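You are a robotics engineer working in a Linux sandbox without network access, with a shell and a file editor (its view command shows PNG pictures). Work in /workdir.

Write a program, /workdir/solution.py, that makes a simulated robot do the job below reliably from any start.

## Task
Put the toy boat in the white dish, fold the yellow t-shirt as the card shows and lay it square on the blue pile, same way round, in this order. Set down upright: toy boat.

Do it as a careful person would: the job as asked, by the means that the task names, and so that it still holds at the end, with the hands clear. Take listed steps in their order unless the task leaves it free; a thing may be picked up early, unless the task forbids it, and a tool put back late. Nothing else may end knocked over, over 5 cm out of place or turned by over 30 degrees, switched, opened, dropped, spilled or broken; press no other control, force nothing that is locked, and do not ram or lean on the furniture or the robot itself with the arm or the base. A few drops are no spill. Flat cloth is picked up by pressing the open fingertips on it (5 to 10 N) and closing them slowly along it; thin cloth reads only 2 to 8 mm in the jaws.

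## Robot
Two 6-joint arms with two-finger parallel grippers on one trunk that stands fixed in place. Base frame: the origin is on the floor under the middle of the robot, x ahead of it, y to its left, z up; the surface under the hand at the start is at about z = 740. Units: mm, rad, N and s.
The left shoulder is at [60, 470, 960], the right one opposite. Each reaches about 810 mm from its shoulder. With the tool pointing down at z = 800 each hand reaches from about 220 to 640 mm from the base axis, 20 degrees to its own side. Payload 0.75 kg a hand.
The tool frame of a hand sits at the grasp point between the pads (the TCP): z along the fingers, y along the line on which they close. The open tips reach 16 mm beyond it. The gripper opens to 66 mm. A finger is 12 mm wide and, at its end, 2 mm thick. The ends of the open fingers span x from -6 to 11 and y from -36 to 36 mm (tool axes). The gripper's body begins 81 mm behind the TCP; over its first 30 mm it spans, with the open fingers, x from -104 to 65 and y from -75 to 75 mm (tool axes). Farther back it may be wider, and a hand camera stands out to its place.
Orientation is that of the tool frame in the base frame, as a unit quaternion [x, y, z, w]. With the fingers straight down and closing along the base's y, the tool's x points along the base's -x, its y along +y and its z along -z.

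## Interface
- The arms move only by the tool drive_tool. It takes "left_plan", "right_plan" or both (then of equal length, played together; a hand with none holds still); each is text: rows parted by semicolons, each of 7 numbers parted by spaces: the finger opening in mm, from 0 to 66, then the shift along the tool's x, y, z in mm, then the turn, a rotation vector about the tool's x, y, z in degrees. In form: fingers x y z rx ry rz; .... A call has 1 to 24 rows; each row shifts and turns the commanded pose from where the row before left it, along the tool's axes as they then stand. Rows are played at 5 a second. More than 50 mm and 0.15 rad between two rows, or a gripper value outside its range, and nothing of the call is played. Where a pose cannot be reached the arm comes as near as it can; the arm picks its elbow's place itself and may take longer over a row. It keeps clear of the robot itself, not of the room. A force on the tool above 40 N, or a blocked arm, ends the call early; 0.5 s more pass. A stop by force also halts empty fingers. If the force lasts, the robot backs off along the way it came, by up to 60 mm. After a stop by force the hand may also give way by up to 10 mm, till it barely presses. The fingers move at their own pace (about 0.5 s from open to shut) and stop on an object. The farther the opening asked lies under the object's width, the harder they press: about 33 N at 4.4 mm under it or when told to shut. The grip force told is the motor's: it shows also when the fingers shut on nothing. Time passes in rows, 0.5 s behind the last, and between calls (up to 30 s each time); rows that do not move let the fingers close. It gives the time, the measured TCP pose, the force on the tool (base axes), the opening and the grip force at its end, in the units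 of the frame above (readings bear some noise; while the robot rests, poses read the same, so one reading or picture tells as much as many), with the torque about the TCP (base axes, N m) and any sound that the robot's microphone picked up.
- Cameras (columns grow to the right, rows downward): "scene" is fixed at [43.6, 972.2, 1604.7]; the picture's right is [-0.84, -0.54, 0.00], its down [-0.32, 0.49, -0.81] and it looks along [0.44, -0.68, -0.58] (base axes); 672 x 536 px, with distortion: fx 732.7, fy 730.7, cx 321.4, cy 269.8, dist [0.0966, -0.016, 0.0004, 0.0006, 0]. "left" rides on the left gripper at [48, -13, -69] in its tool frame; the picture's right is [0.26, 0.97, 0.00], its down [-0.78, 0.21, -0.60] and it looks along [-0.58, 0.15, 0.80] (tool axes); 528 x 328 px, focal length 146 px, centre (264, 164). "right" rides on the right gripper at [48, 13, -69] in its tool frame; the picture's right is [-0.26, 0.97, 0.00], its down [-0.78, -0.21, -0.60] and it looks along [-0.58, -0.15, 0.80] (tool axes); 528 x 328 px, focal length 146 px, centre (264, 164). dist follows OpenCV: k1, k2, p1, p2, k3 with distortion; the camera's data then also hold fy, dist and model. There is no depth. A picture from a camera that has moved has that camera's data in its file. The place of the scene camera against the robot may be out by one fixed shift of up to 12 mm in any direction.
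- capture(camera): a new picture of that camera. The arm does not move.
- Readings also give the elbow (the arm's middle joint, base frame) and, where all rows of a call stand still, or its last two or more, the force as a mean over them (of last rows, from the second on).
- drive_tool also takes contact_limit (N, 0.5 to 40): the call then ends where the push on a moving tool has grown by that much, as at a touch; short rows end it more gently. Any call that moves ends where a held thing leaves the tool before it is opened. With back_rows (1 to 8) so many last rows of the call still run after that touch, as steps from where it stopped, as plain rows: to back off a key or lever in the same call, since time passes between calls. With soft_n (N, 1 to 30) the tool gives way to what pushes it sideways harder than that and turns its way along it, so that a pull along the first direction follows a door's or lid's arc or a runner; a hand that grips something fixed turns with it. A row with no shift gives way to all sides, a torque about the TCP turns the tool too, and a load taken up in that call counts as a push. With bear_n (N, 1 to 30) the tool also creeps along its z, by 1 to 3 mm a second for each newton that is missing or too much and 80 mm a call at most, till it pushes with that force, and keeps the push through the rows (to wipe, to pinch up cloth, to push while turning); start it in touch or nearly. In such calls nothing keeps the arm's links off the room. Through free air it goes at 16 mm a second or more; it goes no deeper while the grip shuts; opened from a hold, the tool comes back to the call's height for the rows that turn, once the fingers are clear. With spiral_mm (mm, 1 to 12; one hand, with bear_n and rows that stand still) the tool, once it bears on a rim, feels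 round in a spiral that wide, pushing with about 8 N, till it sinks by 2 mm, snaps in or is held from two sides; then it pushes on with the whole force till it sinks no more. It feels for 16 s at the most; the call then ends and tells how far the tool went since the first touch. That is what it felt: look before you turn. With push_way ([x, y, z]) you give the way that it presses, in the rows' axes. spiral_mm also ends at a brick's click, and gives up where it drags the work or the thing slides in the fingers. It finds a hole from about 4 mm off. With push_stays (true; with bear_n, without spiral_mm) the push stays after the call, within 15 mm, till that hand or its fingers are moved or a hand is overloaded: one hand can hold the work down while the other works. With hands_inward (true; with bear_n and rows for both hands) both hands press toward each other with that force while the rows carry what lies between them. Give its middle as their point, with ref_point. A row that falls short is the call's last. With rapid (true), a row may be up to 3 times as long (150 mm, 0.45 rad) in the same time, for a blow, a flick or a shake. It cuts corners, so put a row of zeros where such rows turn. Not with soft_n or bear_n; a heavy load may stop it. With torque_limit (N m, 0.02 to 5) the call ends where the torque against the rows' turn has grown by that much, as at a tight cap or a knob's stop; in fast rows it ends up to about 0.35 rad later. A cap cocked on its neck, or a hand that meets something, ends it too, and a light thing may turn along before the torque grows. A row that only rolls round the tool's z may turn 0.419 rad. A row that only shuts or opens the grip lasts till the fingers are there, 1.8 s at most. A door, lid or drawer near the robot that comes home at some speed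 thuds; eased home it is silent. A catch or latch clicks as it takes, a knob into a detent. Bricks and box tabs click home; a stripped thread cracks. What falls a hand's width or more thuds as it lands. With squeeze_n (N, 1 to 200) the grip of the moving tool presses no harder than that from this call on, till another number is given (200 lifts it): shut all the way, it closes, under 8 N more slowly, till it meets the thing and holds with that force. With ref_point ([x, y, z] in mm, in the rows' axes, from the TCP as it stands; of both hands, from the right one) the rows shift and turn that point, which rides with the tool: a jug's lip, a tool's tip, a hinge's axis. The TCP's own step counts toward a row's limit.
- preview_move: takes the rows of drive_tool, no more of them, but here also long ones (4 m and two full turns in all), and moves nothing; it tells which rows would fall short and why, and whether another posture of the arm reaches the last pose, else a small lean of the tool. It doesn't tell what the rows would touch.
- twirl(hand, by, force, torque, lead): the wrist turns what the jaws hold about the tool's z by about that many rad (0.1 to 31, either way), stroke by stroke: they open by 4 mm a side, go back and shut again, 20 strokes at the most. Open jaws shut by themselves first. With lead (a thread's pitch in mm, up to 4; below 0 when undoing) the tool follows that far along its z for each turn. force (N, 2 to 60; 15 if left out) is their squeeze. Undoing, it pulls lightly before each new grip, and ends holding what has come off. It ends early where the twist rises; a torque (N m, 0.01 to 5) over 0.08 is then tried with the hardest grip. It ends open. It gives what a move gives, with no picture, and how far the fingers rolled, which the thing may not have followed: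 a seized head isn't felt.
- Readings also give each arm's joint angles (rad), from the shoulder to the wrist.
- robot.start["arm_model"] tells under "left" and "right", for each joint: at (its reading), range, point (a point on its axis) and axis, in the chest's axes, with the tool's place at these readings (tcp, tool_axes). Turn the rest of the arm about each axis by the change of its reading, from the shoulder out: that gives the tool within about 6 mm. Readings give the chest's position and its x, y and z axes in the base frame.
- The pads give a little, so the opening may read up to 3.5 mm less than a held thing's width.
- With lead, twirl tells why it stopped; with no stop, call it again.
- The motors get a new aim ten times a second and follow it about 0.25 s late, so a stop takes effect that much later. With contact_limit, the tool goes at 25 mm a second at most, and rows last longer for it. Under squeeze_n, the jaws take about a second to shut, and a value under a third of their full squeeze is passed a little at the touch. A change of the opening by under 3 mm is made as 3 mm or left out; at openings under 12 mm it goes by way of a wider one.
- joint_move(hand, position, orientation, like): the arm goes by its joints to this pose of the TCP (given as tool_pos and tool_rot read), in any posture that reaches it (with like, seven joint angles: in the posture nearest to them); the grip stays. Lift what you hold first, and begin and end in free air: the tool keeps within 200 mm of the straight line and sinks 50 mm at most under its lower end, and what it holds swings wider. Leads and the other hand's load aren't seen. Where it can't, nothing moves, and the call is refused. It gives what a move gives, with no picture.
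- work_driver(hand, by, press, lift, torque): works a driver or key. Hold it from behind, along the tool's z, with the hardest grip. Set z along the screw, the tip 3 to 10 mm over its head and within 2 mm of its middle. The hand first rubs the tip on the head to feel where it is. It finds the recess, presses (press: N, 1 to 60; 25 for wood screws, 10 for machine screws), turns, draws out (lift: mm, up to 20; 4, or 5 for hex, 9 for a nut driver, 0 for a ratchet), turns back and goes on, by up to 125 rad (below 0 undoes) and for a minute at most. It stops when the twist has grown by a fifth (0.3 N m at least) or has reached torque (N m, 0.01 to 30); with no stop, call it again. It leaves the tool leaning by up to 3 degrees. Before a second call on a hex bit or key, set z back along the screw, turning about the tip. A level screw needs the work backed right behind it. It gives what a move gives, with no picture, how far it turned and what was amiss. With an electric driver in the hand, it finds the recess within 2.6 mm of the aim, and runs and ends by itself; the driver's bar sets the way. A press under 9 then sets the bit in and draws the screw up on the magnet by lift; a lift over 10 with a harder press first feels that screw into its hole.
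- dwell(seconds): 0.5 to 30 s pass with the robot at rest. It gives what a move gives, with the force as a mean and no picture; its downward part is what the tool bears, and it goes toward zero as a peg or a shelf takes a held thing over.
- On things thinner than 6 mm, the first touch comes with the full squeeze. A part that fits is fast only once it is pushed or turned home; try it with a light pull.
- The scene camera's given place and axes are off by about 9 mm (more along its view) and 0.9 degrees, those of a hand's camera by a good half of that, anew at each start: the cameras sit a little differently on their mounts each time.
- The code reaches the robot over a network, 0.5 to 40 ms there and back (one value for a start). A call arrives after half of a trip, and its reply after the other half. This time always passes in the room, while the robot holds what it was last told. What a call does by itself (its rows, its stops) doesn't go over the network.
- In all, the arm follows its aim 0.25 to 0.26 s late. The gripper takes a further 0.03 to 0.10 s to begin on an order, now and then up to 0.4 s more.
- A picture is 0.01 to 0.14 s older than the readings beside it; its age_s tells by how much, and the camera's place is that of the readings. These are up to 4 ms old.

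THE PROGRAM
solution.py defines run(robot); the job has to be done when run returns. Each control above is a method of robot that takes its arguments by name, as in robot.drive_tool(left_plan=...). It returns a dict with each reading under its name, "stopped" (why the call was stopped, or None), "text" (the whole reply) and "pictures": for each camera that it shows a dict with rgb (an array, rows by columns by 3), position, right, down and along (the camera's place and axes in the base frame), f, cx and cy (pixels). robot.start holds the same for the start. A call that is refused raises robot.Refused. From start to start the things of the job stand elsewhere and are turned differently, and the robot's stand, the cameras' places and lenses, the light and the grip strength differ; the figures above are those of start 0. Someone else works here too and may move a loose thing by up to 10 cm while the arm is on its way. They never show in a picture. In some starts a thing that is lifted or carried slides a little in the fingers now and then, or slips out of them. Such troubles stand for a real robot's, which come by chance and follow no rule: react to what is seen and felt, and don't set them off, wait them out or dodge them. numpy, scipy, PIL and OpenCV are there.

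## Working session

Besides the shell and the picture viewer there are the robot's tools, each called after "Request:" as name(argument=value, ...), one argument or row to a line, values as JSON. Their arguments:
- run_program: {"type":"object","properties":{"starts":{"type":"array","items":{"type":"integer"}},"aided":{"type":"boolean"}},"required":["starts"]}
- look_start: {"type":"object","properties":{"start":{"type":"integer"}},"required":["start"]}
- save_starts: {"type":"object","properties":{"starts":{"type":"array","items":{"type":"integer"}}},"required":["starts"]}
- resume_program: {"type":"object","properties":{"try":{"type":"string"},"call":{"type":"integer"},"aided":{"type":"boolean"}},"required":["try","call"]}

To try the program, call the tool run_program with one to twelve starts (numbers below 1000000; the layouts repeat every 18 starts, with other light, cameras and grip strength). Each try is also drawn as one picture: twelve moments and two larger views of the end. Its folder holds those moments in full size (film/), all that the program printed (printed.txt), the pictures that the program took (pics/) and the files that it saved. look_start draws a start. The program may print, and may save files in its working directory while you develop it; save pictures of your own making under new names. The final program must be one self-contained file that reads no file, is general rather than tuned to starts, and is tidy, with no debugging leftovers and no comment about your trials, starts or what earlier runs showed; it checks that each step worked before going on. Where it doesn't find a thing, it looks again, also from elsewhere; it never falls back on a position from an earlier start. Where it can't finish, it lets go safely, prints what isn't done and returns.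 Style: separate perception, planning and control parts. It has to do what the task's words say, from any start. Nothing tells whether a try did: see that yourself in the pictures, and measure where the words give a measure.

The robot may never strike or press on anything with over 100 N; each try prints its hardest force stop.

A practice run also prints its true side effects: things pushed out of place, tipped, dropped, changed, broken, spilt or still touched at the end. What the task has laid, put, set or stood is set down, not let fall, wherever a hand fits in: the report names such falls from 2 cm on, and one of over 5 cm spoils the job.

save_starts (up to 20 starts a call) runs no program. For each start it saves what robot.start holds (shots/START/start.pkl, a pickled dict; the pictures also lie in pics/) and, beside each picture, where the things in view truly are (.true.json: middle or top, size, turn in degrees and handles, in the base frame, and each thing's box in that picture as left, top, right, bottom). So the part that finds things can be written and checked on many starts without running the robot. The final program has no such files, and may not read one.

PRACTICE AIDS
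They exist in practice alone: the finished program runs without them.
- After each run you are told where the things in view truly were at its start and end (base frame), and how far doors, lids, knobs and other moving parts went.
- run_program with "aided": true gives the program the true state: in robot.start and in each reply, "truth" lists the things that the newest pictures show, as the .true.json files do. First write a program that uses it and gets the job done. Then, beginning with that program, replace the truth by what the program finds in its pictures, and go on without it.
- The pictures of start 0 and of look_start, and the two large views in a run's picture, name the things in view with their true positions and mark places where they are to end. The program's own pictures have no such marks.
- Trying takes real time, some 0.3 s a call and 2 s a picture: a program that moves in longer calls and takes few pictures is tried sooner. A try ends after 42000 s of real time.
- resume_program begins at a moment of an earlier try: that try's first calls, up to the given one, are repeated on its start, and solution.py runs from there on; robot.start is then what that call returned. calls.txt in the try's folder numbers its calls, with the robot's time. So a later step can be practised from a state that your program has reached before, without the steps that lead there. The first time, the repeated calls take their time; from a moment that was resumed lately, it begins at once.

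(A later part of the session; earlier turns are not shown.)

```bash
cd /workdir/dev; cat src/p70_cloth.py src/p80_fold.py
```

```text
# ======================================================================================
# The job: handling cloth
# ======================================================================================

MIDDLE = np.array([400.0, -120.0])
EMPTY, THIN_PINCH = 0.85, 1.5


class ClothHands:
    """Pinches, carries and lets go of cloth with one hand or both.

    `tips` and `axes` hold where the last planned leg leaves each hand that grips the cloth.
    """

    def __init__(self, bench):
        self.bench, self.arms = bench, bench.arms
        self.tips, self.axes = {}, {}

    def _press_and_shut(self, poses, opening, firmly, spared):
        """Presses the open fingertips on the cloth and shuts them; leaning ones slide ahead as they press.

        The hands follow the closing jaws, so that these draw in no cloth from the `spared` direction.
        """
        arms = self.arms
        poses = {hand: moved(pose, at_height(pose.R[:, 2], 0) * -15) for hand, pose in poses.items()}
        self.bench.travel({h: moved(pose, UP * 45) for h, pose in poses.items()}, dict.fromkeys(poses, opening))
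        arms.move(Leg({h: moved(pose, UP * 16) for h, pose in poses.items()}, step=15))
        if any(arms.tip(hand)[2] > tip_of(pose)[2] + 32 for hand, pose in poses.items()):
            raise Mishap("something is in the fingers' way")
        arms.settle(list(poses), tries=1)
        arms.move(Leg({h: moved(pose, -UP * 2) for h, pose in poses.items()}, step=9))
        arms.move(Leg(grips=dict.fromkeys(poses, opening), rows=4), bear_n=10.0 if firmly else 7.0)
        t0 = arms.time  #DBG
        steps = np.linspace(opening, SHUT, int(np.ceil(opening / (6 if firmly else 9))) + 1)[1:]
        easing = 0.4 if firmly else 1.1
        follow = {h: at_height(spared, 0) * abs(pose.R[:2, 1] @ spared) / 2 for h, pose in poses.items()}
        arms.move(*(Leg({h: moved(pose, UP * (easing * k - 1) + follow[h] * (opening - grip)) for h, pose in poses.items()},
                        dict.fromkeys(poses, grip)) for k, grip in enumerate([*steps, SHUT])))
        print('  shut %.1f' % (arms.time - t0), *[(h, arms.opening[h], arms.robot.last[h + '_grasp_force'], tip_of(poses[h]), arms.tip(h) - tip_of(poses[h]), round(np.degrees(yaw_of(poses[h].R))), round(np.degrees(np.arccos(-poses[h].R[2, 2])))) for h in poses], 'FIRM' * firmly)  #DBG
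        for hand in poses:
            arms.book_creep(hand)
            self.tips[hand], self.axes[hand] = tip_of(arms.goal[hand]), arms.goal[hand].R
        self.bench.busy = set(self.tips)

    def _pinch_poses(self, grasps, z):
        """Poses for both hands, or for one at a time where the grasps lie close; then the first leans out of the way."""
        room = self.bench.room
        poses = pinch_poses(room, grasps, z, {hand: self.arms.goal[hand] for hand in self.tips})
        if poses is None and all(pinch_choices(room, hand, grasp, z) for hand, grasp in grasps.items()):
            if not self.tips:
                return pinch_poses(room, {"right": grasps["right"]}, z)
            (holder,), (grasp,) = self.tips, grasps.values()
            self.axes[holder] = leaned(self.arms.goal[holder], 0.55, heading(grasp.point - self.tips[holder][:2])).R
            self.carry(self.shift(UP * 20, 15))
            poses = pinch_poses(room, grasps, z, {holder: self.arms.goal[holder]})
        if poses is None:
            raise Mishap("the cloth is out of reach")
        return poses

    def pinch(self, grasps, opening=32.0, z=TABLE_Z, spared=(0, 0)):
        """Pinches up cloth with each hand at its grasp; one that stays empty tries harder, and a little farther in."""
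        misses = {hand: 0 for hand in grasps if hand not in self.tips}
        while misses:
            if max(misses.values()) > 2:
                raise Mishap("the fingers don't catch the cloth")
            poses = self._pinch_poses({hand: inside(grasps[hand], 11.0 * count, (0.0, 0.5, -0.5)[count])
                                       for hand, count in misses.items()}, z)
            count = max(misses[hand] for hand in poses)
            self._press_and_shut(poses, min(opening + 11.0 * count, OPEN), count > 0, spared)
            self.release([hand for hand in poses if self.arms.opening[hand] < THIN_PINCH])
            misses = {hand: count + (hand in poses) for hand, count in misses.items() if hand not in self.tips}

    def leg(self, tips, step=30.0):
        """Takes the fingertips straight to {hand: point}."""
        self.tips.update(tips)
        card = self.bench.room.card
        return [Leg({hand: off_the_card(tip_pose(tip, self.axes[hand]), card) for hand, tip in tips.items()}, step=step)]

    def shift(self, by, step=30.0):
        return self.leg({hand: tip + by for hand, tip in self.tips.items()}, step)

    def straighten(self):
        """From here on the hands lean no more than their reach demands."""
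        self.axes = {hand: tool_axes(yaw_of(self.axes[hand])) for hand in self.tips}

    def span(self):
        return norm(self.tips["left"] - self.tips["right"])

    def lift_apart(self, height, span):
        """Raises both hands and draws them at least `span` apart."""
        out = unit(self.tips["left"] - self.tips["right"]) * max(span - self.span(), 0) / 2
        return self.leg(shift_into_reach({hand: tip + UP * height - MIRROR[hand] * out for hand, tip in self.tips.items()}))

    def arc(self, ends, heights):
        """Takes the fingertips to {hand: point} on half an ellipse each, as a page is turned."""
        starts, legs = {hand: self.tips[hand] for hand in ends}, []
        for angle in np.linspace(0, np.pi, 7)[1:]:
            share, tips = (1 - np.cos(angle)) / 2, {}
            for hand, start in starts.items():
                z = np.interp(angle, [0, np.pi / 2], [TABLE_Z + 5, ends[hand][2]]) + heights[hand] * np.sin(angle)
                tips[hand] = at_height(start * (1 - share) + ends[hand] * share, max(z, start[2]) if share < 0.6 else z)
            legs += self.leg(tips, 22)
        return legs

    def pair(self, frame, u, span, z, step, upright=False):
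        """Takes both hands to either side of a frame's axis, turning them about their middle."""
        middle, apart = (self.tips["left"] + self.tips["right"]) / 2, self.tips["left"] - self.tips["right"]
        turn = wrap(frame.yaw + np.pi / 2 - heading(apart))
        pieces, most_twist, legs = int(abs(turn) / 0.35) + 1, 0.9 if upright else 1.45, []
        for t in np.arange(1, pieces + 1) / pieces:
            half = at_height(direction(heading(apart) + turn * t), 0) * (norm(apart) * (1 - t) + span * t) / 2
            centre = middle * (1 - t) + at_height(frame.world((u, 0)), z) * t
            tips = shift_into_reach({"left": centre + half, "right": centre - half})
            for hand in HANDS:
                twist = wrap(yaw_of(self.axes[hand]) - azimuth(hand, tips[hand]))
                axes = rot_z(np.clip(twist + turn / pieces, -most_twist, most_twist) - twist) @ self.axes[hand]
                self.axes[hand] = tool_axes(yaw_of(axes)) if upright else axes
            legs += self.leg(tips, step)
        return legs

    def carry(self, *ways):
        """Plays lists of legs and checks that the cloth is still held."""
        if not self.arms.move(*itertools.chain(*ways)) or any(self.arms.opening[hand] < EMPTY for hand in self.tips):
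            raise Mishap("the cloth slipped or the move was cut short")

    def release(self, hands=None, opening=28.0, away={}):
        """Opens the fingers and lifts them off, first a little way aside if `away` says so."""
        arms, hands = self.arms, list(self.tips) if hands is None else hands
        if not hands:
            return
        aside = {hand: moved(arms.goal[hand], at_height(away.get(hand, (0, 0)), 0)) for hand in hands}
        arms.move(Leg(grips=dict.fromkeys(hands, opening)), Leg(),
                  *(Leg({hand: moved(aside[hand], UP * rise) for hand in hands}, step=step) for rise, step in ((6, 15), (70, 32))))
        for hand in hands:
            del self.tips[hand]
        self.bench.busy = set(self.tips)

    def true_up(self):
        """Works off each hand's sag and their common drift, but not the cloth's pull between them; gives what it added."""
        wanted = dict(self.tips)
        for _ in range(3):
            off = {hand: self.arms.tip(hand) - tip for hand, tip in wanted.items()}
            print('  true up', off)  #DBG
            drift = sum(off.values()) / 2
            if norm(drift[:2]) < 3 and abs((off["left"] - off["right"])[2]) < 2.5:
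                break
            self.carry(self.leg({hand: self.tips[hand] - at_height(drift, off[hand][2]) for hand in wanted}))
        return {hand: self.tips[hand] - tip for hand, tip in wanted.items()}

    def put_down(self):
        """Lets go of whatever is held; cloth that hangs is first lowered onto the middle of the table."""
        arms = self.arms
        holding = [hand for hand in self.tips if arms.opening[hand] > EMPTY and arms.tip(hand)[2] > TABLE_Z + 130]
        if holding:
            hand = max(holding, key=arms.opening.get)
            if other(hand) in self.tips:
                self.release([other(hand)])
            self.bench.travel({other(hand): parked(other(hand))})
            self.axes[hand] = tool_axes(azimuth(hand, MIDDLE))
            arms.move(*self.leg({hand: at_height(MIDDLE + (0, -60), max(arms.tip(hand)[2], TABLE_Z + 300))}),
                      *self.leg({hand: at_height(MIDDLE + (0, 60), TABLE_Z + 50)}))
        self.release()


# ======================================================================================
# The job: folding the shirt
# ======================================================================================

HANDS_APART = 126.0
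STRIP_SIDE = np.array([(u, fold_line(u)) for u in range(60, 401, 20)])
STRIP_ENDS = np.vstack([COLLAR, HEM[np.abs(HEM[:, 1]) < 60]])
RIGHT_OUTLINE = np.vstack([STRIP_ENDS, mirrored(SHOULDER_SEAM), mirrored(SIDE_SEAM)])
LEFT_OUTLINE = np.vstack([STRIP_ENDS, STRIP_SIDE])
STRIP_OUTLINE = np.vstack([LEFT_OUTLINE, mirrored(STRIP_SIDE)])


class Folder:
    """Folds the face-down shirt: both sides in, then the hem to the collar. Side 1 is left, -1 right."""

    def __init__(self, bench, hands, frame):
        self.bench, self.hands, self.frame = bench, hands, frame
        self.cloth = None

    def view(self, u):
        return self.bench.look({"right": at_height(self.frame.world((u, 0)), TABLE_Z)}, 400, self.frame.yaw)

    def look(self, outline):
        """Sees the cloth afresh, and finds the shirt's frame by the part of its outline that should show."""
        self.cloth = Cloth(self.view(90) + self.view(340), self.bench.room, TABLE_Z + 10)
        self.frame = self.cloth.fit(outline, self.frame)
        print('frame', self.frame.centre, round(np.degrees(self.frame.yaw), 1), round(self.cloth.agreement(outline, self.frame), 2), ' '.join('%d:%d/%d' % (u, self.cloth.edge(self.frame, u, 1), self.cloth.edge(self.frame, u, -1)) for u in range(40, 440, 40)))  #DBG
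        DBG.show('fold', self.cloth, [], [self.frame.world(outline), self.frame.world(STRIP_OUTLINE)])  #DBG
        if self.cloth.agreement(outline, self.frame, 18.0) < 0.6:
            raise Mishap("the shirt has lost its shape")

    def corner(self, side):
        return self.frame.local(self.cloth.farthest(turned((1, side), self.frame.yaw), band=26))

    def sleeve(self, side, u, onto=None):
        """The outermost place on a sleeve, about at u, that the fingers can get at, and draw `onto` a new frame."""
        rim = self.cloth.points[np.abs(self.cloth.depth(self.cloth.points) - EDGE_INSET) < 2]
        local = self.frame.local(rim[(rim[:, 0] > 215) & (self.bench.room.pile.distance(rim) > 36)])
        local = local[(onto or self.frame).world(local)[:, 0] > 210]
        return local[np.argmax(side * local[:, 1] - 0.012 * (local[:, 0] - u) ** 2)]

    def bulge(self, side, first, last):
        """How far the cloth sticks out most over a fold line between two u, and where to take it there."""
        over, u = max((self.cloth.edge(self.frame, u, side) - fold_line(u), u) for u in range(first, last + 1, 15))
        return over, np.array([u, side * (fold_line(u) + over - EDGE_INSET)])

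    def seam(self, side, u):
        return np.array([u, side * (self.cloth.edge(self.frame, u, side) - EDGE_INSET)])

    def turn_in(self, points, onto=None, slack=(0, 0)):
        """Folds one side over, holding it at {hand: point}.

        The shirt is first drawn `onto` a new frame. `slack` leads from the points to where they would lie in flat cloth.
        """
        hands, frame, room = self.hands, self.frame, self.bench.room
        side = np.sign(next(iter(points.values()))[1])
        hands.pinch({hand: Grasp(frame.world(point), frame.yaw - side * np.pi / 2) for hand, point in points.items()})
        hands.straighten()
        if onto is not None:
            self.frame = frame = onto
            ends = {hand: frame.world(point - (0, 6)) for hand, point in points.items()}
            high = min(thing.distance(end) for thing in (room.pile, room.dish) for end in ends.values()) < 26
            hands.carry(hands.shift(UP * (55 if high else 15), 20),
                        hands.leg({hand: at_height(end, TABLE_Z + (62 if high else 25)) for hand, end in ends.items()}, 16))
        flat = {hand: point + slack for hand, point in points.items()}
        ends = shift_into_reach({hand: at_height(frame.world(folded_in(point)), TABLE_Z + 13) for hand, point in flat.items()})
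        print('turn in', points, {hand: (folded_in(point), frame.local(ends[hand]) - folded_in(point)) for hand, point in flat.items()})  #DBG
        hands.carry(hands.arc(ends, {hand: max(0.72 * (abs(v) - fold_line(u)), 45) for hand, (u, v) in flat.items()}))
        hands.release(opening=24, away=dict.fromkeys(points, turned((0, -10 * side), frame.yaw)))

    def sides(self):
        """The left side with both hands; the right, which only the right hand reaches, in two goes."""
        self.look(FLAT_OUTLINE)
        strip = plan_strip(self.bench.room, self.frame, self.sleeve(1, 130))
        self.turn_in({"right": self.sleeve(1, 130, strip), "left": self.corner(1)}, strip, slack=(0, -12))
        self.look(RIGHT_OUTLINE)
        self.turn_in({"right": self.seam(-1, 385)}, slack=(0, 6))
        self.look(LEFT_OUTLINE)
        self.turn_in({"right": self.sleeve(-1, 165)}, slack=(-20, -33))

    def trim(self):
        """Rolls in what still sticks out over a fold line."""
        self.look(STRIP_OUTLINE)
        for _ in range(3):
            over, point = max((self.bulge(side, 70, 415) for side in (1, -1)), key=lambda bulge: bulge[0])
            if over < 20:
                return
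            print('trim', over, point)  #DBG
            self.turn_in({nearest_hand(self.frame.world(folded_in(point))): point})
            self.look(STRIP_OUTLINE)

    def take_hem(self):
        """Pinches the hem as near to its corners as the hands get; gives by how much they fall short."""
        frame = self.frame
        left, right = self.corner(1) - (2, 6), self.corner(-1)
        right[1] -= np.clip(HANDS_APART - (left - right)[1], 0, 12)
        print('hem', left, right)  #DBG
        wanted = {hand: Grasp(frame.world(corner), frame.yaw + np.pi - MIRROR[hand] * 0.6, frame.yaw + MIRROR[hand] * 1.2)
                  for hand, corner in zip(HANDS, (left, right))}
        grasps = eased(self.bench.room, wanted, frame.yaw + np.pi)
        self.hands.pinch(grasps, 44, spared=-direction(frame.yaw))
        return max(norm(grasps[hand].point - wanted[hand].point) for hand in HANDS)

    def draw_hem(self, by):
        """Draws the held hem toward the collar and lets go; gives how far the corner at each hand has come."""
        hands, before = self.hands, {hand: self.corner(-MIRROR[hand]) for hand in HANDS}
        hands.carry(*(hands.shift(at_height(-share * by * direction(self.frame.yaw), rise), 12)
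                      for share, rise in ((0.1, 16), (0.8, 0), (0.1, -6))))
        hands.release(opening=24)
        self.cloth = Cloth(self.view(280), self.bench.room, TABLE_Z + 10)
        DBG.show('drawn', self.cloth, [self.frame.world(self.corner(s)) for s in (1, -1)], [self.frame.world(STRIP_OUTLINE)])  #DBG
        return {hand: (before[hand] - self.corner(-MIRROR[hand]))[0] for hand in HANDS}

    def hem(self):
        """Rolls the hem's half over the collar's, low and taut so that it lies down smooth; gives the plumb point."""
        hands, frame, drawn = self.hands, self.frame, dict.fromkeys(HANDS, 0.0)
        short = self.take_hem()
        if short > 30:
            drawn = self.draw_hem(short + 20)
            self.take_hem()
        paths = {hand: hem_path(frame, hands.tips[hand], yaw_of(hands.axes[hand]), drawn[hand]) for hand in HANDS}
        hands.carry(*(hands.leg(shift_into_reach({hand: paths[hand][k] for hand in HANDS}), step)
                      for k, step in enumerate((15, 25, 25, 25, 20, 12))))
        DBG.scene('hemdown'); print('drawn', short, drawn, 'ends', *[frame.local(hands.tips[h]) for h in HANDS])  #DBG
        collar = plumb_point(frame, hands.tips)
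        hands.release(opening=24, away=dict.fromkeys(HANDS, turned((-8, 0), frame.yaw)))
        return collar

    def package(self):
        """The folded shirt's box, which points from the collar to the fold, and the grasps to lift it by."""
        cloth = Cloth(self.view(50) + self.view(150), self.bench.room, TABLE_Z + 16)
        box = folded_box(cloth.mask, self.frame.yaw)
        grasps = plan_fold_grasps(cloth, box)
        print('package', box, round(np.degrees(box.yaw - self.frame.yaw), 1), [self.frame.local(g.point) for g in grasps.values()])  #DBG
        DBG.show('package', cloth, [g.point for g in grasps.values()], [traced(np.vstack([box.corners(), box.corners()[:1]]))])  #DBG
        if np.abs(box.size - self.bench.room.pile.size - (-15, 10)).max() > 45:
            raise Mishap("the shirt has not folded to the right size")
        return box, grasps

    def run(self):
        self.sides()
        self.trim()
        return self.hem(), *self.package()
```

View /workdir/runs/042_start202/film.png

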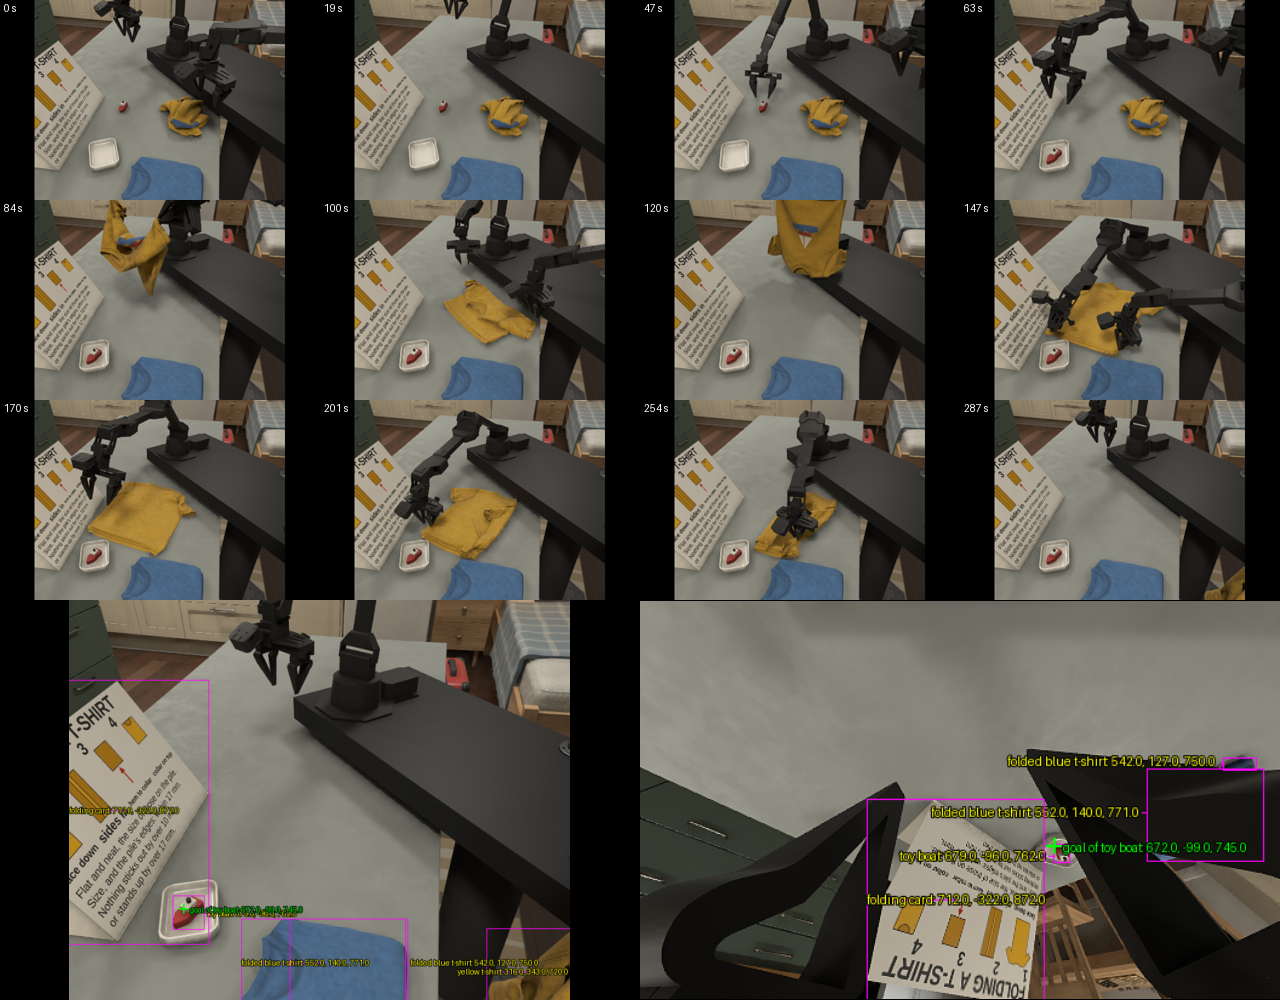

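```bash
cd /workdir/dev; cat src/p85_stack.py src/p55_clothplan.py
```

```text
# ======================================================================================
# The job: onto the pile
# ======================================================================================

BOTH_FLAPS = 6.0


class Stacker:
    """Turns the folded shirt over onto the pile.

    A pile that the right hand can't reach is slid nearer for that time; `home` is where it stood.
    """

    def __init__(self, bench, hands):
        self.bench, self.hands, self.arms = bench, hands, bench.arms
        self.home = None

    def view(self, box):
        return [shot for u in (-50, 45) for shot in self.bench.look({"left": at_height(box.world((u, 0)), PILE_TOP)}, 390, box.yaw)]

    def find_pile(self, covered=False):
        """Measures the pile from straight above, with the yellow shirt if that covers it."""
        pile = self.bench.room.pile
        for _ in range(3):
            shots = self.view(pile)
            mask = blue_mask(shots, PILE_TOP - 6)
            if covered:
                mask |= yellow_mask(shots, PILE_TOP + 16) & (pile.distance(CLOTH.xy) < 60)
            if CLOTH.area(largest(mask)) < 15000:
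                raise Trouble("the pile can't be seen")
            seen, pile = pile, folded_box(largest(mask), pile.yaw)
            print('pile', pile, DBG.R.truth.get('folded blue t-shirt', {}).get('centre'), DBG.R.truth.get('folded blue t-shirt', {}).get('yaw'))  #DBG
            if norm(seen.centre - pile.centre) < 20:
                break
        self.bench.room = self.bench.room._replace(pile=pile)

    def push_pile(self, place):
        """Slides the pile sideways along the table."""
        arms, room = self.arms, self.bench.room
        self.home = self.home or room.pile
        first, last = pushing_poses(room.pile, place)
        self.bench.travel({"left": moved(first, UP * 90)}, {"left": OPEN})
        arms.move(Leg({"left": moved(first, UP * 6)}, step=25))
        arms.settle(["left"], tries=1)
        arms.move(Leg({"left": first}), Leg({"left": last}, step=10))
        print('pushed', room.pile.local(place.centre), arms.tip('left') - tip_of(last), arms.force['left'])  #DBG
        back = moved(last, unit(first.p - last.p) * 26)
        arms.move(Leg({"left": back}, step=20), Leg({"left": moved(back, UP * 100)}))
        self.bench.room = room._replace(pile=place)

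    def fetch_pile(self, paths, covered=False):
        self.find_pile(covered)
        for _ in range(3):
            pile = self.bench.room.pile
            place = plan_pile_place(pile, paths)
            if norm(place.centre - pile.centre) < 7:
                return
            self.push_pile(place._replace(centre=place.world((0, -10))))
            self.find_pile(covered)

    def return_pile(self):
        for slack in (15, 30):
            if self.home is not None and abs(self.bench.room.pile.local(self.home.centre)[1]) > slack:
                self.push_pile(self.home)
                self.find_pile(covered=True)

    def take_fold(self, package, grasps):
        """Pinches the fold; a hand that has only the outer layer takes it again, farther in.

        Gives where the hands hold it: the thicker pinch has gathered more of the package's length.
        """
        hands, opening = self.hands, self.arms.opening
        for again in (True, True, False):
            hands.pinch(grasps, 60)
            hands.carry(hands.shift(UP * 30, 12))
            print('fold held', self.arms.opening)  #DBG
            thin = [hand for hand in HANDS if opening[hand] < BOTH_FLAPS]
            if not (thin and again):
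                gathered = {hand: np.clip(2.3 * (opening[hand] - opening[other(hand)]), -5, 5) for hand in HANDS}
                return {hand: inside(grasps[hand], gathered[hand]).point for hand in HANDS}
            hands.carry(hands.shift(-UP * 26, 12))
            hands.release(thin, opening=50)
            grasps = {hand: grasp._replace(point=grasp.point + turned((-5, 10 * MIRROR[hand]), package.yaw) * (hand in thin))
                      for hand, grasp in grasps.items()}

    def turn_over(self, collar, package, grasps):
        """Lifts the package by its fold, and lays it collar first so that its underside comes up."""
        hands = self.hands
        self.fetch_pile(laying_paths(collar, {hand: grasp.point for hand, grasp in grasps.items()}))
        pile = self.bench.room.pile
        paths = drawn_in(pile, laying_paths(collar, self.take_fold(package, grasps)))
        (first, _, height), span = (paths["left"][0] + paths["right"][0]) / 2, (paths["left"] - paths["right"])[0, 1]
        hands.carry(hands.pair(package, 0, span, TABLE_Z + height - 45, 22), hands.pair(package, -30, span, PILE_TOP + height, 22))
        print('hanging', self.arms.opening); DBG.stage('hang')  #DBG
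        hands.carry(hands.pair(pile, first - 20, span, PILE_TOP + height + 20, 34),
                    hands.leg({hand: over_pile(pile, paths[hand][0]) for hand in HANDS}, 12))
        trim = hands.true_up()
        DBG.scene('over'); DBG.stage('ov')  #DBG
        for k, (step, share) in enumerate(((12, 1.0), (22, 0.7), (22, 0.3), (14, 0.0)), 1):
            hands.carry(hands.leg({hand: over_pile(pile, paths[hand][k]) + share * trim[hand] for hand in HANDS}, step))
            DBG.stage('lay')  #DBG
            print('  lay', *[self.arms.tip(h) - over_pile(pile, paths[h][k]) for h in HANDS])  #DBG
        self.arms.settle(HANDS, 5.0, 1)
        print('laid', *[(self.arms.tip(h) - hands.tips[h], self.arms.opening[h]) for h in HANDS])  #DBG
        hands.release(opening=24, away=dict.fromkeys(HANDS, turned((-14, 0), pile.yaw)))

    def pat(self):
        """Presses the shirt smooth with spread fingertips; between presses they rise high, as the stretched arm sags."""
        pile = self.bench.room.pile
        poses = [tip_pose(at_height(pile.world((u, v * (-1) ** row)), PILE_TOP + 9), tool_axes(pile.yaw))
                 for row, u in enumerate((55, 15, -22, -56, -88)) for v in (43, -43)]
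        self.bench.travel({"left": moved(poses[0], UP * 85)}, {"left": 50.0})
        for pose in poses:
            above = {"left": moved(pose, UP * 85)}
            self.arms.move(Leg(above), Leg(), Leg({"left": pose}, step=22), Leg(rows=2), Leg(above, step=30))

    def inspect(self):
        """The shirt on the pile, and the middle of its collar."""
        pile = self.bench.room.pile
        shots = self.view(pile)
        cloth = Cloth(shots, self.bench.room, PILE_TOP + 16)
        DBG.show('pile', cloth, [], [traced(np.vstack([b.corners(), b.corners()[:1]])) for b in (pile,)])  #DBG
        return cloth, find_collar(shots, pile, PILE_TOP + 16)

    def draw_collar(self, collar, aside):
        """Draws the shirt's top layer sideways by the shoulder that leads."""
        hands, pile = self.hands, self.bench.room.pile
        shoulder = collar + turned((-34, np.copysign(62, aside)), pile.yaw)
        hands.pinch({"left": Grasp(shoulder, pile.yaw + np.pi)}, 26, PILE_TOP + 4)
        hands.carry(hands.shift(UP * 14, 8), hands.shift(at_height(turned((0.2 * abs(aside), aside + 3), pile.yaw), 0), 8))
        self.arms.settle(["left"], tries=1)
        hands.release(opening=20)

    def neaten(self):
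        """Smooths the shirt and brings its collar to the middle; gives the worst flaw that is left."""
        pile = self.bench.room.pile
        for again in (True, False):
            self.pat()
            cloth, collar = self.inspect()
            flaw = worst_flaw(cloth, collar, pile)
            if again and DBG.neaten(self, collar): continue  #DBG
            if not again or collar is None or flaw[0] < 0.6 or abs(pile.local(collar)[1]) < 13:
                return flaw
            self.draw_collar(collar, np.clip(-0.85 * pile.local(collar)[1], -24, 24))

    def unfold(self):
        """Lifts the folded shirt off the pile by both shoulders, and lays it out face down."""
        self.fetch_pile({hand: np.array([(115, -60 * MIRROR[hand], TABLE_Z - PILE_TOP)]) for hand in HANDS}, covered=True)
        hands, pile, (cloth, _) = self.hands, self.bench.room.pile, self.inspect()
        spreader = Spreader(self.bench, hands)
        hands.pinch({hand: Grasp(cloth.farthest(turned((1, -MIRROR[hand]), pile.yaw), band=30), pile.yaw + np.pi)
                     for hand in HANDS}, z=PILE_TOP + 4)
        span = hands.span() + 10
        hands.carry(hands.shift(at_height(turned((-70, 0), pile.yaw), 160)), hands.shift(at_height(turned((-40, 0), pile.yaw), 140)))
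        spreader.hang_up(span)
        spreader.lay_open(span)

    def clear(self):
        """Takes the shirt off the pile, in an orderly way if it lies there whole."""
        hands = self.hands
        for orderly in (True, False, False, False):
            pile = self.bench.room.pile
            yellow = CLOTH.depth(yellow_mask(self.view(pile), PILE_TOP + 10)) > 14
            on_pile = yellow & (pile.distance(CLOTH.xy) < -22)
            if not on_pile.any():
                break
            try:
                if orderly and CLOTH.area(on_pile) > 10000:
                    self.unfold()
                else:
                    point = CLOTH.xy.reshape(-1, 2)[CLOTH.depth(on_pile).argmax()]
                    hands.pinch({"left": Grasp(point, pile.yaw + np.pi)}, 36, PILE_TOP)
                    hands.carry(hands.shift(UP * 120, 25), hands.leg({"left": at_height(pile.world((0, -40)), TABLE_Z + 470)}))
            except Mishap as mishap:
                print("Trying again:", mishap)
            hands.put_down()
        self.find_pile()
        self.return_pile()


# ======================================================================================
# The whole job
# ======================================================================================

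PATIENCE_S = 1700.0


def fold_and_stack(bench, boat_job):
    """Spreads, folds and stacks the shirt. Starts over until it is neat, at first with a margin for what isn't seen."""
    hands = ClothHands(bench)
    stacker = Stacker(bench, hands)
    try:
        while True:
            try:
                frame = Spreader(bench, hands).run()
                boat_job.run()
                stacker.turn_over(*Folder(bench, hands, frame).run())
                share, flaw = stacker.neaten()
            except Mishap as mishap:
                share, flaw = np.inf, str(mishap)
                hands.put_down()
            share = DBG.judge(share, flaw)  #DBG
            if share <= np.interp(bench.arms.time / PATIENCE_S, [0.2, 1.0], [0.72, 1.0]):
                return
            if bench.arms.time > PATIENCE_S:
                raise Trouble(flaw)
            print("Folding the shirt again:", flaw)
            stacker.clear()
    finally:
        hands.put_down()
        stacker.return_pile()


def run(robot):
    bench = Bench(robot)
    DBG.bench = bench  #DBG
    undone = "the toy boat is not in the dish and the t-shirt is not folded"
    try:
        boat_job = BoatJob(bench, bench.survey())
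        DBG.surveyed()  #DBG
        boat_job.run()
        undone = "the t-shirt does not lie neatly on the pile"
        fold_and_stack(bench, boat_job)
        undone = "the toy boat does not stand in the dish"
        boat_job.check()
        print("Done.")
    except (Trouble, robot.Refused) as trouble:
        print(f"Not done: {undone} ({trouble}).")
        DBG.trace()  #DBG
    bench.withdraw()
# ======================================================================================
# Planning: where the shirt is laid
# ======================================================================================

PINCH_REACH = 720.0
EDGE_INSET = 12.0
FOLD_AT = 218.0
PULL = 105.0
HEAP_AREA = 45000.0
ROUNDED_EDGE = np.array([5.0, 12.0])
NEAT_EDGE, NEAT_OVERHANG, NEAT_TURN = 25.0, 15.0, 0.16
SHIRT_FOOTPRINT = traced([(0, 52), (45, 135), (110, 222), (190, 195), (180, 158), (430, 156), (430, -156),
                          (180, -158), (190, -195), (110, -222), (45, -135), (0, -52)], 30)
STRIP_FOOTPRINT = traced([(15, 55), (45, 85), (430, 90), (440, 0), (430, -158), (45, -135), (15, -55)], 30)
STRIP_REACHES = [("left", (420, 70), 672), ("right", (420, -70), 695), ("right", (385, -146), 705)]


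def spare_reach(hand, tips):
    """How much farther from its shoulder the hand could bring its fingertips; less so close to the trunk."""
    tips = np.asarray(tips)
    height = tips[..., 2] - TABLE_Z
    most = np.interp(height, [0, 50, 160, 260, 360, 460, 520], [722, 752, 778, 778, 768, 740, 718])
    cramped = np.maximum(270 - 0.3 * height - tips[..., 0], 0) * (tips[..., 2] < TRUNK_TOP)
    return most - 1.7 * cramped - norm(tips[..., :2] - SHOULDER[hand][:2])


def shift_into_reach(tips):
    """The same small shift added to all of {hand: point}, so that the hands get there."""
    shift = np.zeros(3)
    for _ in range(20):
        for hand, tip in tips.items():
            spare = spare_reach(hand, tip + shift)
            shift[:2] -= 0.5 * min(spare, 0) * unit(spare_reach(hand, tip + shift + np.eye(2, 3)) - spare)
            shift[0] += max(215 - (tip + shift)[0], 0) * (tip[2] < TRUNK_TOP + 20)
    return {hand: tip + shift for hand, tip in tips.items()}


def free_table(room):
    """For each cell of the ROOM grid, how far cloth lying there is from harm."""
    return np.minimum.reduce([room.pile.distance(ROOM.xy), room.dish.distance(ROOM.xy) - 12,
                              room.card.distance(ROOM.xy) - 10, ROOM.depth(ROOM.fill(room.table)) + 30,
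                              ROOM.xy[..., 0] - TRUNK_FACE])


def margins(room, origins, yaw, footprint, reaches):
    """For each origin, the room to spare round a footprint and in the (hand, point, distance) reaches."""
    spare = [ROOM.sample(free_table(room), origins[:, None] + turned(footprint, yaw), -100.0).min(axis=1)]
    spare += [most - norm(origins + turned(point, yaw) - SHOULDER[hand][:2]) for hand, point, most in reaches]
    return -10 * np.logaddexp.reduce(-np.array(spare) / 10)


def best_frame(room, grid, yaws, footprint, reaches):
    """Of the frames with an origin on the grid and one of the yaws (degrees), the one with most to spare, and how much."""
    origins, yaws = grid.xy.reshape(-1, 2), np.radians(yaws)
    spare = np.array([margins(room, origins, yaw, footprint, reaches) for yaw in yaws])
    best_yaw, best_origin = np.unravel_index(spare.argmax(), spare.shape)
    print('best_frame', origins[best_origin], np.degrees(yaws[best_yaw]), spare.max())  #DBG
    return Frame(origins[best_origin], yaws[best_yaw]), spare.max()


def plan_open_lay(room):
    """Where a shirt that hangs from two tips first touches the table; it is laid from there along -u."""
    footprint = traced([(-350, 250), (-290, 250), (-240, 175), (-90, 175), (-90, -175), (-240, -175),
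                        (-290, -250), (-350, -250)], 30)
    return best_frame(room, Grid((480, -340), (660, 0), 10), np.arange(-15, 31, 5), footprint,
                      [("left", (0, 200), 735), ("right", (0, -200), 735),
                       ("left", (-110, 150), 690), ("right", (-110, -150), 690)])[0]


def plan_hem_swap(room):
    """Where the hem is put down so that either hand reaches either corner; u points away from the body."""
    footprint = traced([(20, 170), (20, -170), (-250, -170), (-250, 170), (20, 170)], 30)
    return best_frame(room, Grid((340, -140), (460, 60), 10), np.arange(70, 101, 5), footprint,
                      [(hand, (0, v), PINCH_REACH) for hand in HANDS for v in (-150, 150)] + [("left", (-180, 150), 750)])[0]


def plan_sleeve_grasps(cloth, room, outward, hung_upright, luck):
    """The two tips of the cloth that are likeliest its sleeves: sharp, far apart and away from the hem.

    A heap's largest lobe is rather the collar. Laid down, a shirt has what hung lowest farthest `outward`:
    the hem if it `hung_upright`, or lies long and ends broad; else a sleeve. `luck` varies the choice.
    """
    tips, hem, ahead = cloth.tips(0.06), cloth.stitched_edge(), cloth.points @ outward
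    if len(tips) < 2:
        return None
    points = np.array([tip for tip, _, _ in tips])
    worth = np.array([450 * sharpness + luck() for _, _, sharpness in tips])
    share = (points @ outward - ahead.min()) / np.ptp(ahead)
    if CLOTH.area(cloth.mask) < HEAP_AREA:
        worth[np.argmin([np.sum(norm(cloth.points - point) < 100) for point in points])] -= 125
    elif hung_upright:
        worth += np.interp(share, [0, 0.3, 0.55, 0.72], [0, 130, 130, -400])
    else:
        breadth = np.ptp(cloth.points[ahead > ahead.max() - 60] @ left_of(outward))
        worth += share * (520 - np.interp(np.ptp(ahead), [250, 350], [0, 450]) - np.interp(breadth, [130, 210], [0, 270]))
        if len(hem):
            worth += np.interp(len(hem), [15, 45], [0, 1.6]) * np.minimum(cKDTree(hem).query(points)[0], 200)

    def score(pair):
        left, right = points[list(pair)]
        return worth[list(pair)].sum() + norm(left - right) + 0.1 * (left - right)[1]

    for pair in sorted(itertools.permutations(range(len(tips)), 2), key=score, reverse=True):
        grasps = {hand: off_the_things(room, Grasp(points[k] + direction(tips[k][1]) * 16, tips[k][1]))
                  for hand, k in zip(HANDS, pair)}
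        if None not in grasps.values() and takeable(room, grasps):
            return grasps
    return None


def plan_hem_grasps(cloth, room, frame, face_up):
    """The hem's corners, each for the hand that has to hold it if the shirt is to be laid face down; or None."""
    corners = {}
    for hand in HANDS:
        side = MIRROR[hand] if face_up else -MIRROR[hand]
        outward = frame.yaw + side * np.pi / 4
        gap = norm(cloth.points - frame.world((LENGTH, side * HALF_WIDTH)))
        if gap.min() > 90:
            return None
        corners[hand] = Grasp(cloth.farthest(direction(outward), gap < gap.min() + 72, 24), outward + np.pi)
    grasps = {hand: off_the_things(room, corner) for hand, corner in corners.items()}
    plausible = 1.6 * HALF_WIDTH < norm(corners["left"].point - corners["right"].point) < 2.08 * HALF_WIDTH
    return grasps if plausible and None not in grasps.values() else None


def takeable(room, grasps):
    """Whether both hands can pinch at their grasps at once, without crossing."""
    apart = grasps["left"].point - grasps["right"].point
    return (all(norm(grasp.point - SHOULDER[hand][:2]) < PINCH_REACH for hand, grasp in grasps.items())
            and apart[1] > -80 and norm(apart) > 140 and pinch_poses(room, grasps, TABLE_Z) is not None)


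def fold_line(u):
    """How far from the shirt's middle its sides are folded in. The hem's half is narrower, to stay hidden."""
    return np.interp(u, [150, 420], [93, 80])


def folded_in(point):
    """Where a pinched point of the shirt's side has to be taken, with what the pinch and the bend use up."""
    u, v = point
    return np.array([u - 2, np.sign(v) * (fold_line(u) - 26 - 0.44 * (abs(v) - fold_line(u)))])


def plan_strip(room, frame, sleeve):
    """Where to draw the shirt by its left side, so that both hands reach what the later folds need.

    A long pull is best, as it unrolls a right sleeve that lies tucked under.
    """
    shifts = Grid((-40, 0), (70, 150), 5).xy.reshape(-1, 2)
    best, best_score = frame, -np.inf
    for turn in np.radians(np.arange(-6, 11, 2)):
        pulls = shifts[(np.abs(shifts[:, 0]) <= 10 + 0.6 * shifts[:, 1]) & (shifts[:, 1] + turn * LENGTH >= 0)]
        origins, yaw = frame.world(pulls), frame.yaw + turn
        hem_down = spare_reach("left", at_height(origins + turned((40, 66), yaw), TABLE_Z + 44))
        off_dish = room.dish.distance(origins[:, None] + turned(SIDE_SEAM + (20, 0), yaw)).min(axis=1) - 8
        off_trunk = [(origins[:, 0] - 235) / 3, (origins[:, 0] + turned(sleeve, yaw)[0] - 212) / 1.5]
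        spares = [margins(room, origins, yaw, STRIP_FOOTPRINT, STRIP_REACHES), hem_down / 2, off_dish, *off_trunk]
        score = np.minimum(spares, 0).sum(axis=0) - np.abs(pulls - (0, PULL)) @ (0.05, 0.2) - 40 * abs(turn)
        if score.max() > best_score:
            best, best_score = Frame(origins[score.argmax()], yaw), score.max()
    print('strip', frame, frame.local(best.centre), round(np.degrees(best.yaw - frame.yaw)), round(best_score))  #DBG
    return best


def hem_path(frame, tip, yaw, drawn):
    """Points that take a pinched corner of the hem, which has been `drawn` nearer before, over toward the collar.

    Jaws that close across the strip leave a loop of slack, so such a hand stops earlier.
    The path bears left, as the pinch has pushed the strip to the right.
    """
    start, v = frame.local(tip)
    end = 2 * (FOLD_AT + 18 + 23 * np.cos(yaw - frame.yaw) ** 2) - start - drawn
    share, heights = np.array([0.04, 0.2, 0.45, 0.68, 0.88, 1.0]), np.array([30, 80, 112, 112, 76, 44])
    return np.column_stack([frame.world([(start + (end - start) * t, v + 7 * np.sqrt(t)) for t in share]), TABLE_Z + heights])


def plumb_point(frame, tips):
    """The place on the collar that will hang straight under the fold, once the hem has been let go at {hand: tip}.

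    On the side where it lies slacker, a pinch of the fold gathers less of the collar's half.
    """
    return frame.world((0, 0.4 * (frame.local(tips["right"]) - frame.local(tips["left"]))[0]))


def plan_fold_grasps(cloth, package):
    """Where the hands take the package by its fold: near enough to the sides to catch the flaps as well."""
    local, grasps = package.local(cloth.points), {}
    for hand in HANDS:
        side = -MIRROR[hand]
        v = side * (np.percentile(side * local[np.abs(local[:, 0] - package.size[0] / 2 + 45) < 15, 1], 99) - 23)
        u = local[np.abs(local[:, 1] - v) < 8, 0].max() - 19
        grasps[hand] = Grasp(package.world((u, v)), package.yaw + np.pi, package.yaw - side * np.pi / 2)
    return grasps


def laying_paths(collar, holds):
    """For each hand, the (u, v, height) on the pile that lay the package down taut, collar first.

    It hangs from `holds`, {hand: point}, with the collar straight under their middle.
    """
    frame = Frame(collar, heading(sum(holds.values()) / 2 - collar))
    grips = {hand: frame.local(point) + (6, -4 * MIRROR[hand]) for hand, point in holds.items()}
    far_end = 55 + np.mean([length for length, _ in grips.values()]) / 2
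    paths = {}
    for hand, (length, v) in grips.items():
        first, last = far_end - 9, far_end - length
        paths[hand] = np.array([(first + 6, v, length + 36), (first, v, length + 4), ((first + last) / 2, v, length / 2 + 12),
                                (last + 16, v, 44), (last, v, 20)])
    return paths


def over_pile(pile, points):
    return np.concatenate([pile.world(points[..., :2]), PILE_TOP + points[..., 2:]], axis=-1)


def drawn_in(pile, paths):
    """The laying paths, begun nearer where the left hand would have to roll so far that cloth works out of its jaws."""
    by = np.clip(norm((over_pile(pile, paths["left"][0]) - SHOULDER["left"])[:2]) - 695, 0, 42)
    return {hand: np.vstack([path[:2] - by * np.array([(1, 0, 0.6), (1, 0, 1)]), path[2:]]) for hand, path in paths.items()}


def plan_pile_place(pile, paths):
    """The pile, shifted to its right as far as it takes for both hands to follow their paths over it."""
    for aside in np.arange(0.0, 240.0, 4.0):
        place = pile._replace(centre=pile.world((0, -aside)))
        if all(spare_reach(hand, over_pile(place, path)).min() >= 0 for hand, path in paths.items()):
            return place
    raise Trouble("the pile is out of reach")


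def pushing_poses(pile, place):
    """First and last pose of two spread fingertips that push the pile sideways to a place, and square with it."""
    way = np.sign(pile.local(place.centre)[1])
    axes = tool_axes(place.yaw - np.pi / 2, -0.35 * way)
    touch = -way * (place.size[1] / 2 + 11)
    return [tip_pose(at_height(point, TABLE_Z + 13), axes)
            for point in (pile.world((4, touch - 26 * way)), place.world((4, touch + 4 * way)))]


def overhang(cloth, package):
    """How far anything sticks out of a folded shirt's box, over the line that most of a side follows, or over a notch in it."""
    sides = np.array([[cloth.edge(package, u, side) for u in np.linspace(-0.42, 0.3, 25) * package.size[0]] for side in (1, -1)])
    ring = outline_of(cloth.mask)[0]
    u, v = package.local(ring).T
    notches = CLOTH.sample(CLOTH.depth(CLOTH.fill(hull(CLOTH, cloth.mask))), ring[(u > -50) & (np.abs(v) > 66)])
    return max(package.distance(cloth.points).max(), *(sides.max(axis=1) - np.median(sides, axis=1)), *notches)


def worst_flaw(cloth, collar, pile):
    """What is least neat about a shirt on the pile: (its share of what the task allows, what it is)."""
    package = folded_box(cloth.mask, pile.yaw)
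    target = Box(pile.world((3, 0)), pile.yaw, pile.size + ROUNDED_EDGE)
    edges = target.distance(along_sides(package, 0).mean(axis=0))
    sides = cloth.depth(target.world([(u, side * target.size[1] / 2) for u in range(-70, 61, 10) for side in (1, -1)]))
    front_up = collar is not None and len(cloth.emblem) > 20 and package.local(cloth.emblem)[:, 0].mean() < 0
    off_middle = abs((collar - package.centre) @ left_of(direction(pile.yaw))) if front_up else np.inf
    flaws = [(np.abs(package.size - target.size).max() / NEAT_EDGE, "it is not the size of the others"),
             (max(*np.abs(edges), *sides, *(-0.6 * sides)) / NEAT_EDGE, "its edges are not on the pile's"),
             (abs(package.yaw - pile.yaw) / NEAT_TURN, "it doesn't lie square on the pile"),
             (overhang(cloth, package) / NEAT_OVERHANG, "something sticks out"),
             (off_middle / NEAT_EDGE, "its collar doesn't show in the middle")]
    print('  size', package.size - target.size, 'edges', edges, 'sides', sides.min(), sides.max(), 'neck', collar is not None and package.local(collar), np.array([f[0] * 100 for f in flaws]))  #DBG
    return max(flaws)


def plan_flat_lay(room):
    """The shirt's frame for folding: the hands must reach its hem, also once it has been drawn to the left."""
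    def plan(pull):
        offset = pull * direction(1.3)
        return best_frame(room, Grid((200, -420), (330, -200), 6), np.arange(16, 44, 3),
                          np.vstack([SHIRT_FOOTPRINT, STRIP_FOOTPRINT + offset]),
                          [("left", (10, 146), 725), ("left", (415, 140), PINCH_REACH), ("right", (420, -146), PINCH_REACH)]
                          + [(hand, offset + point, most + 25) for hand, point, most in STRIP_REACHES])

    return max(map(plan, (110, 80, 50)), key=lambda option: min(option[1], 5))[0]
```

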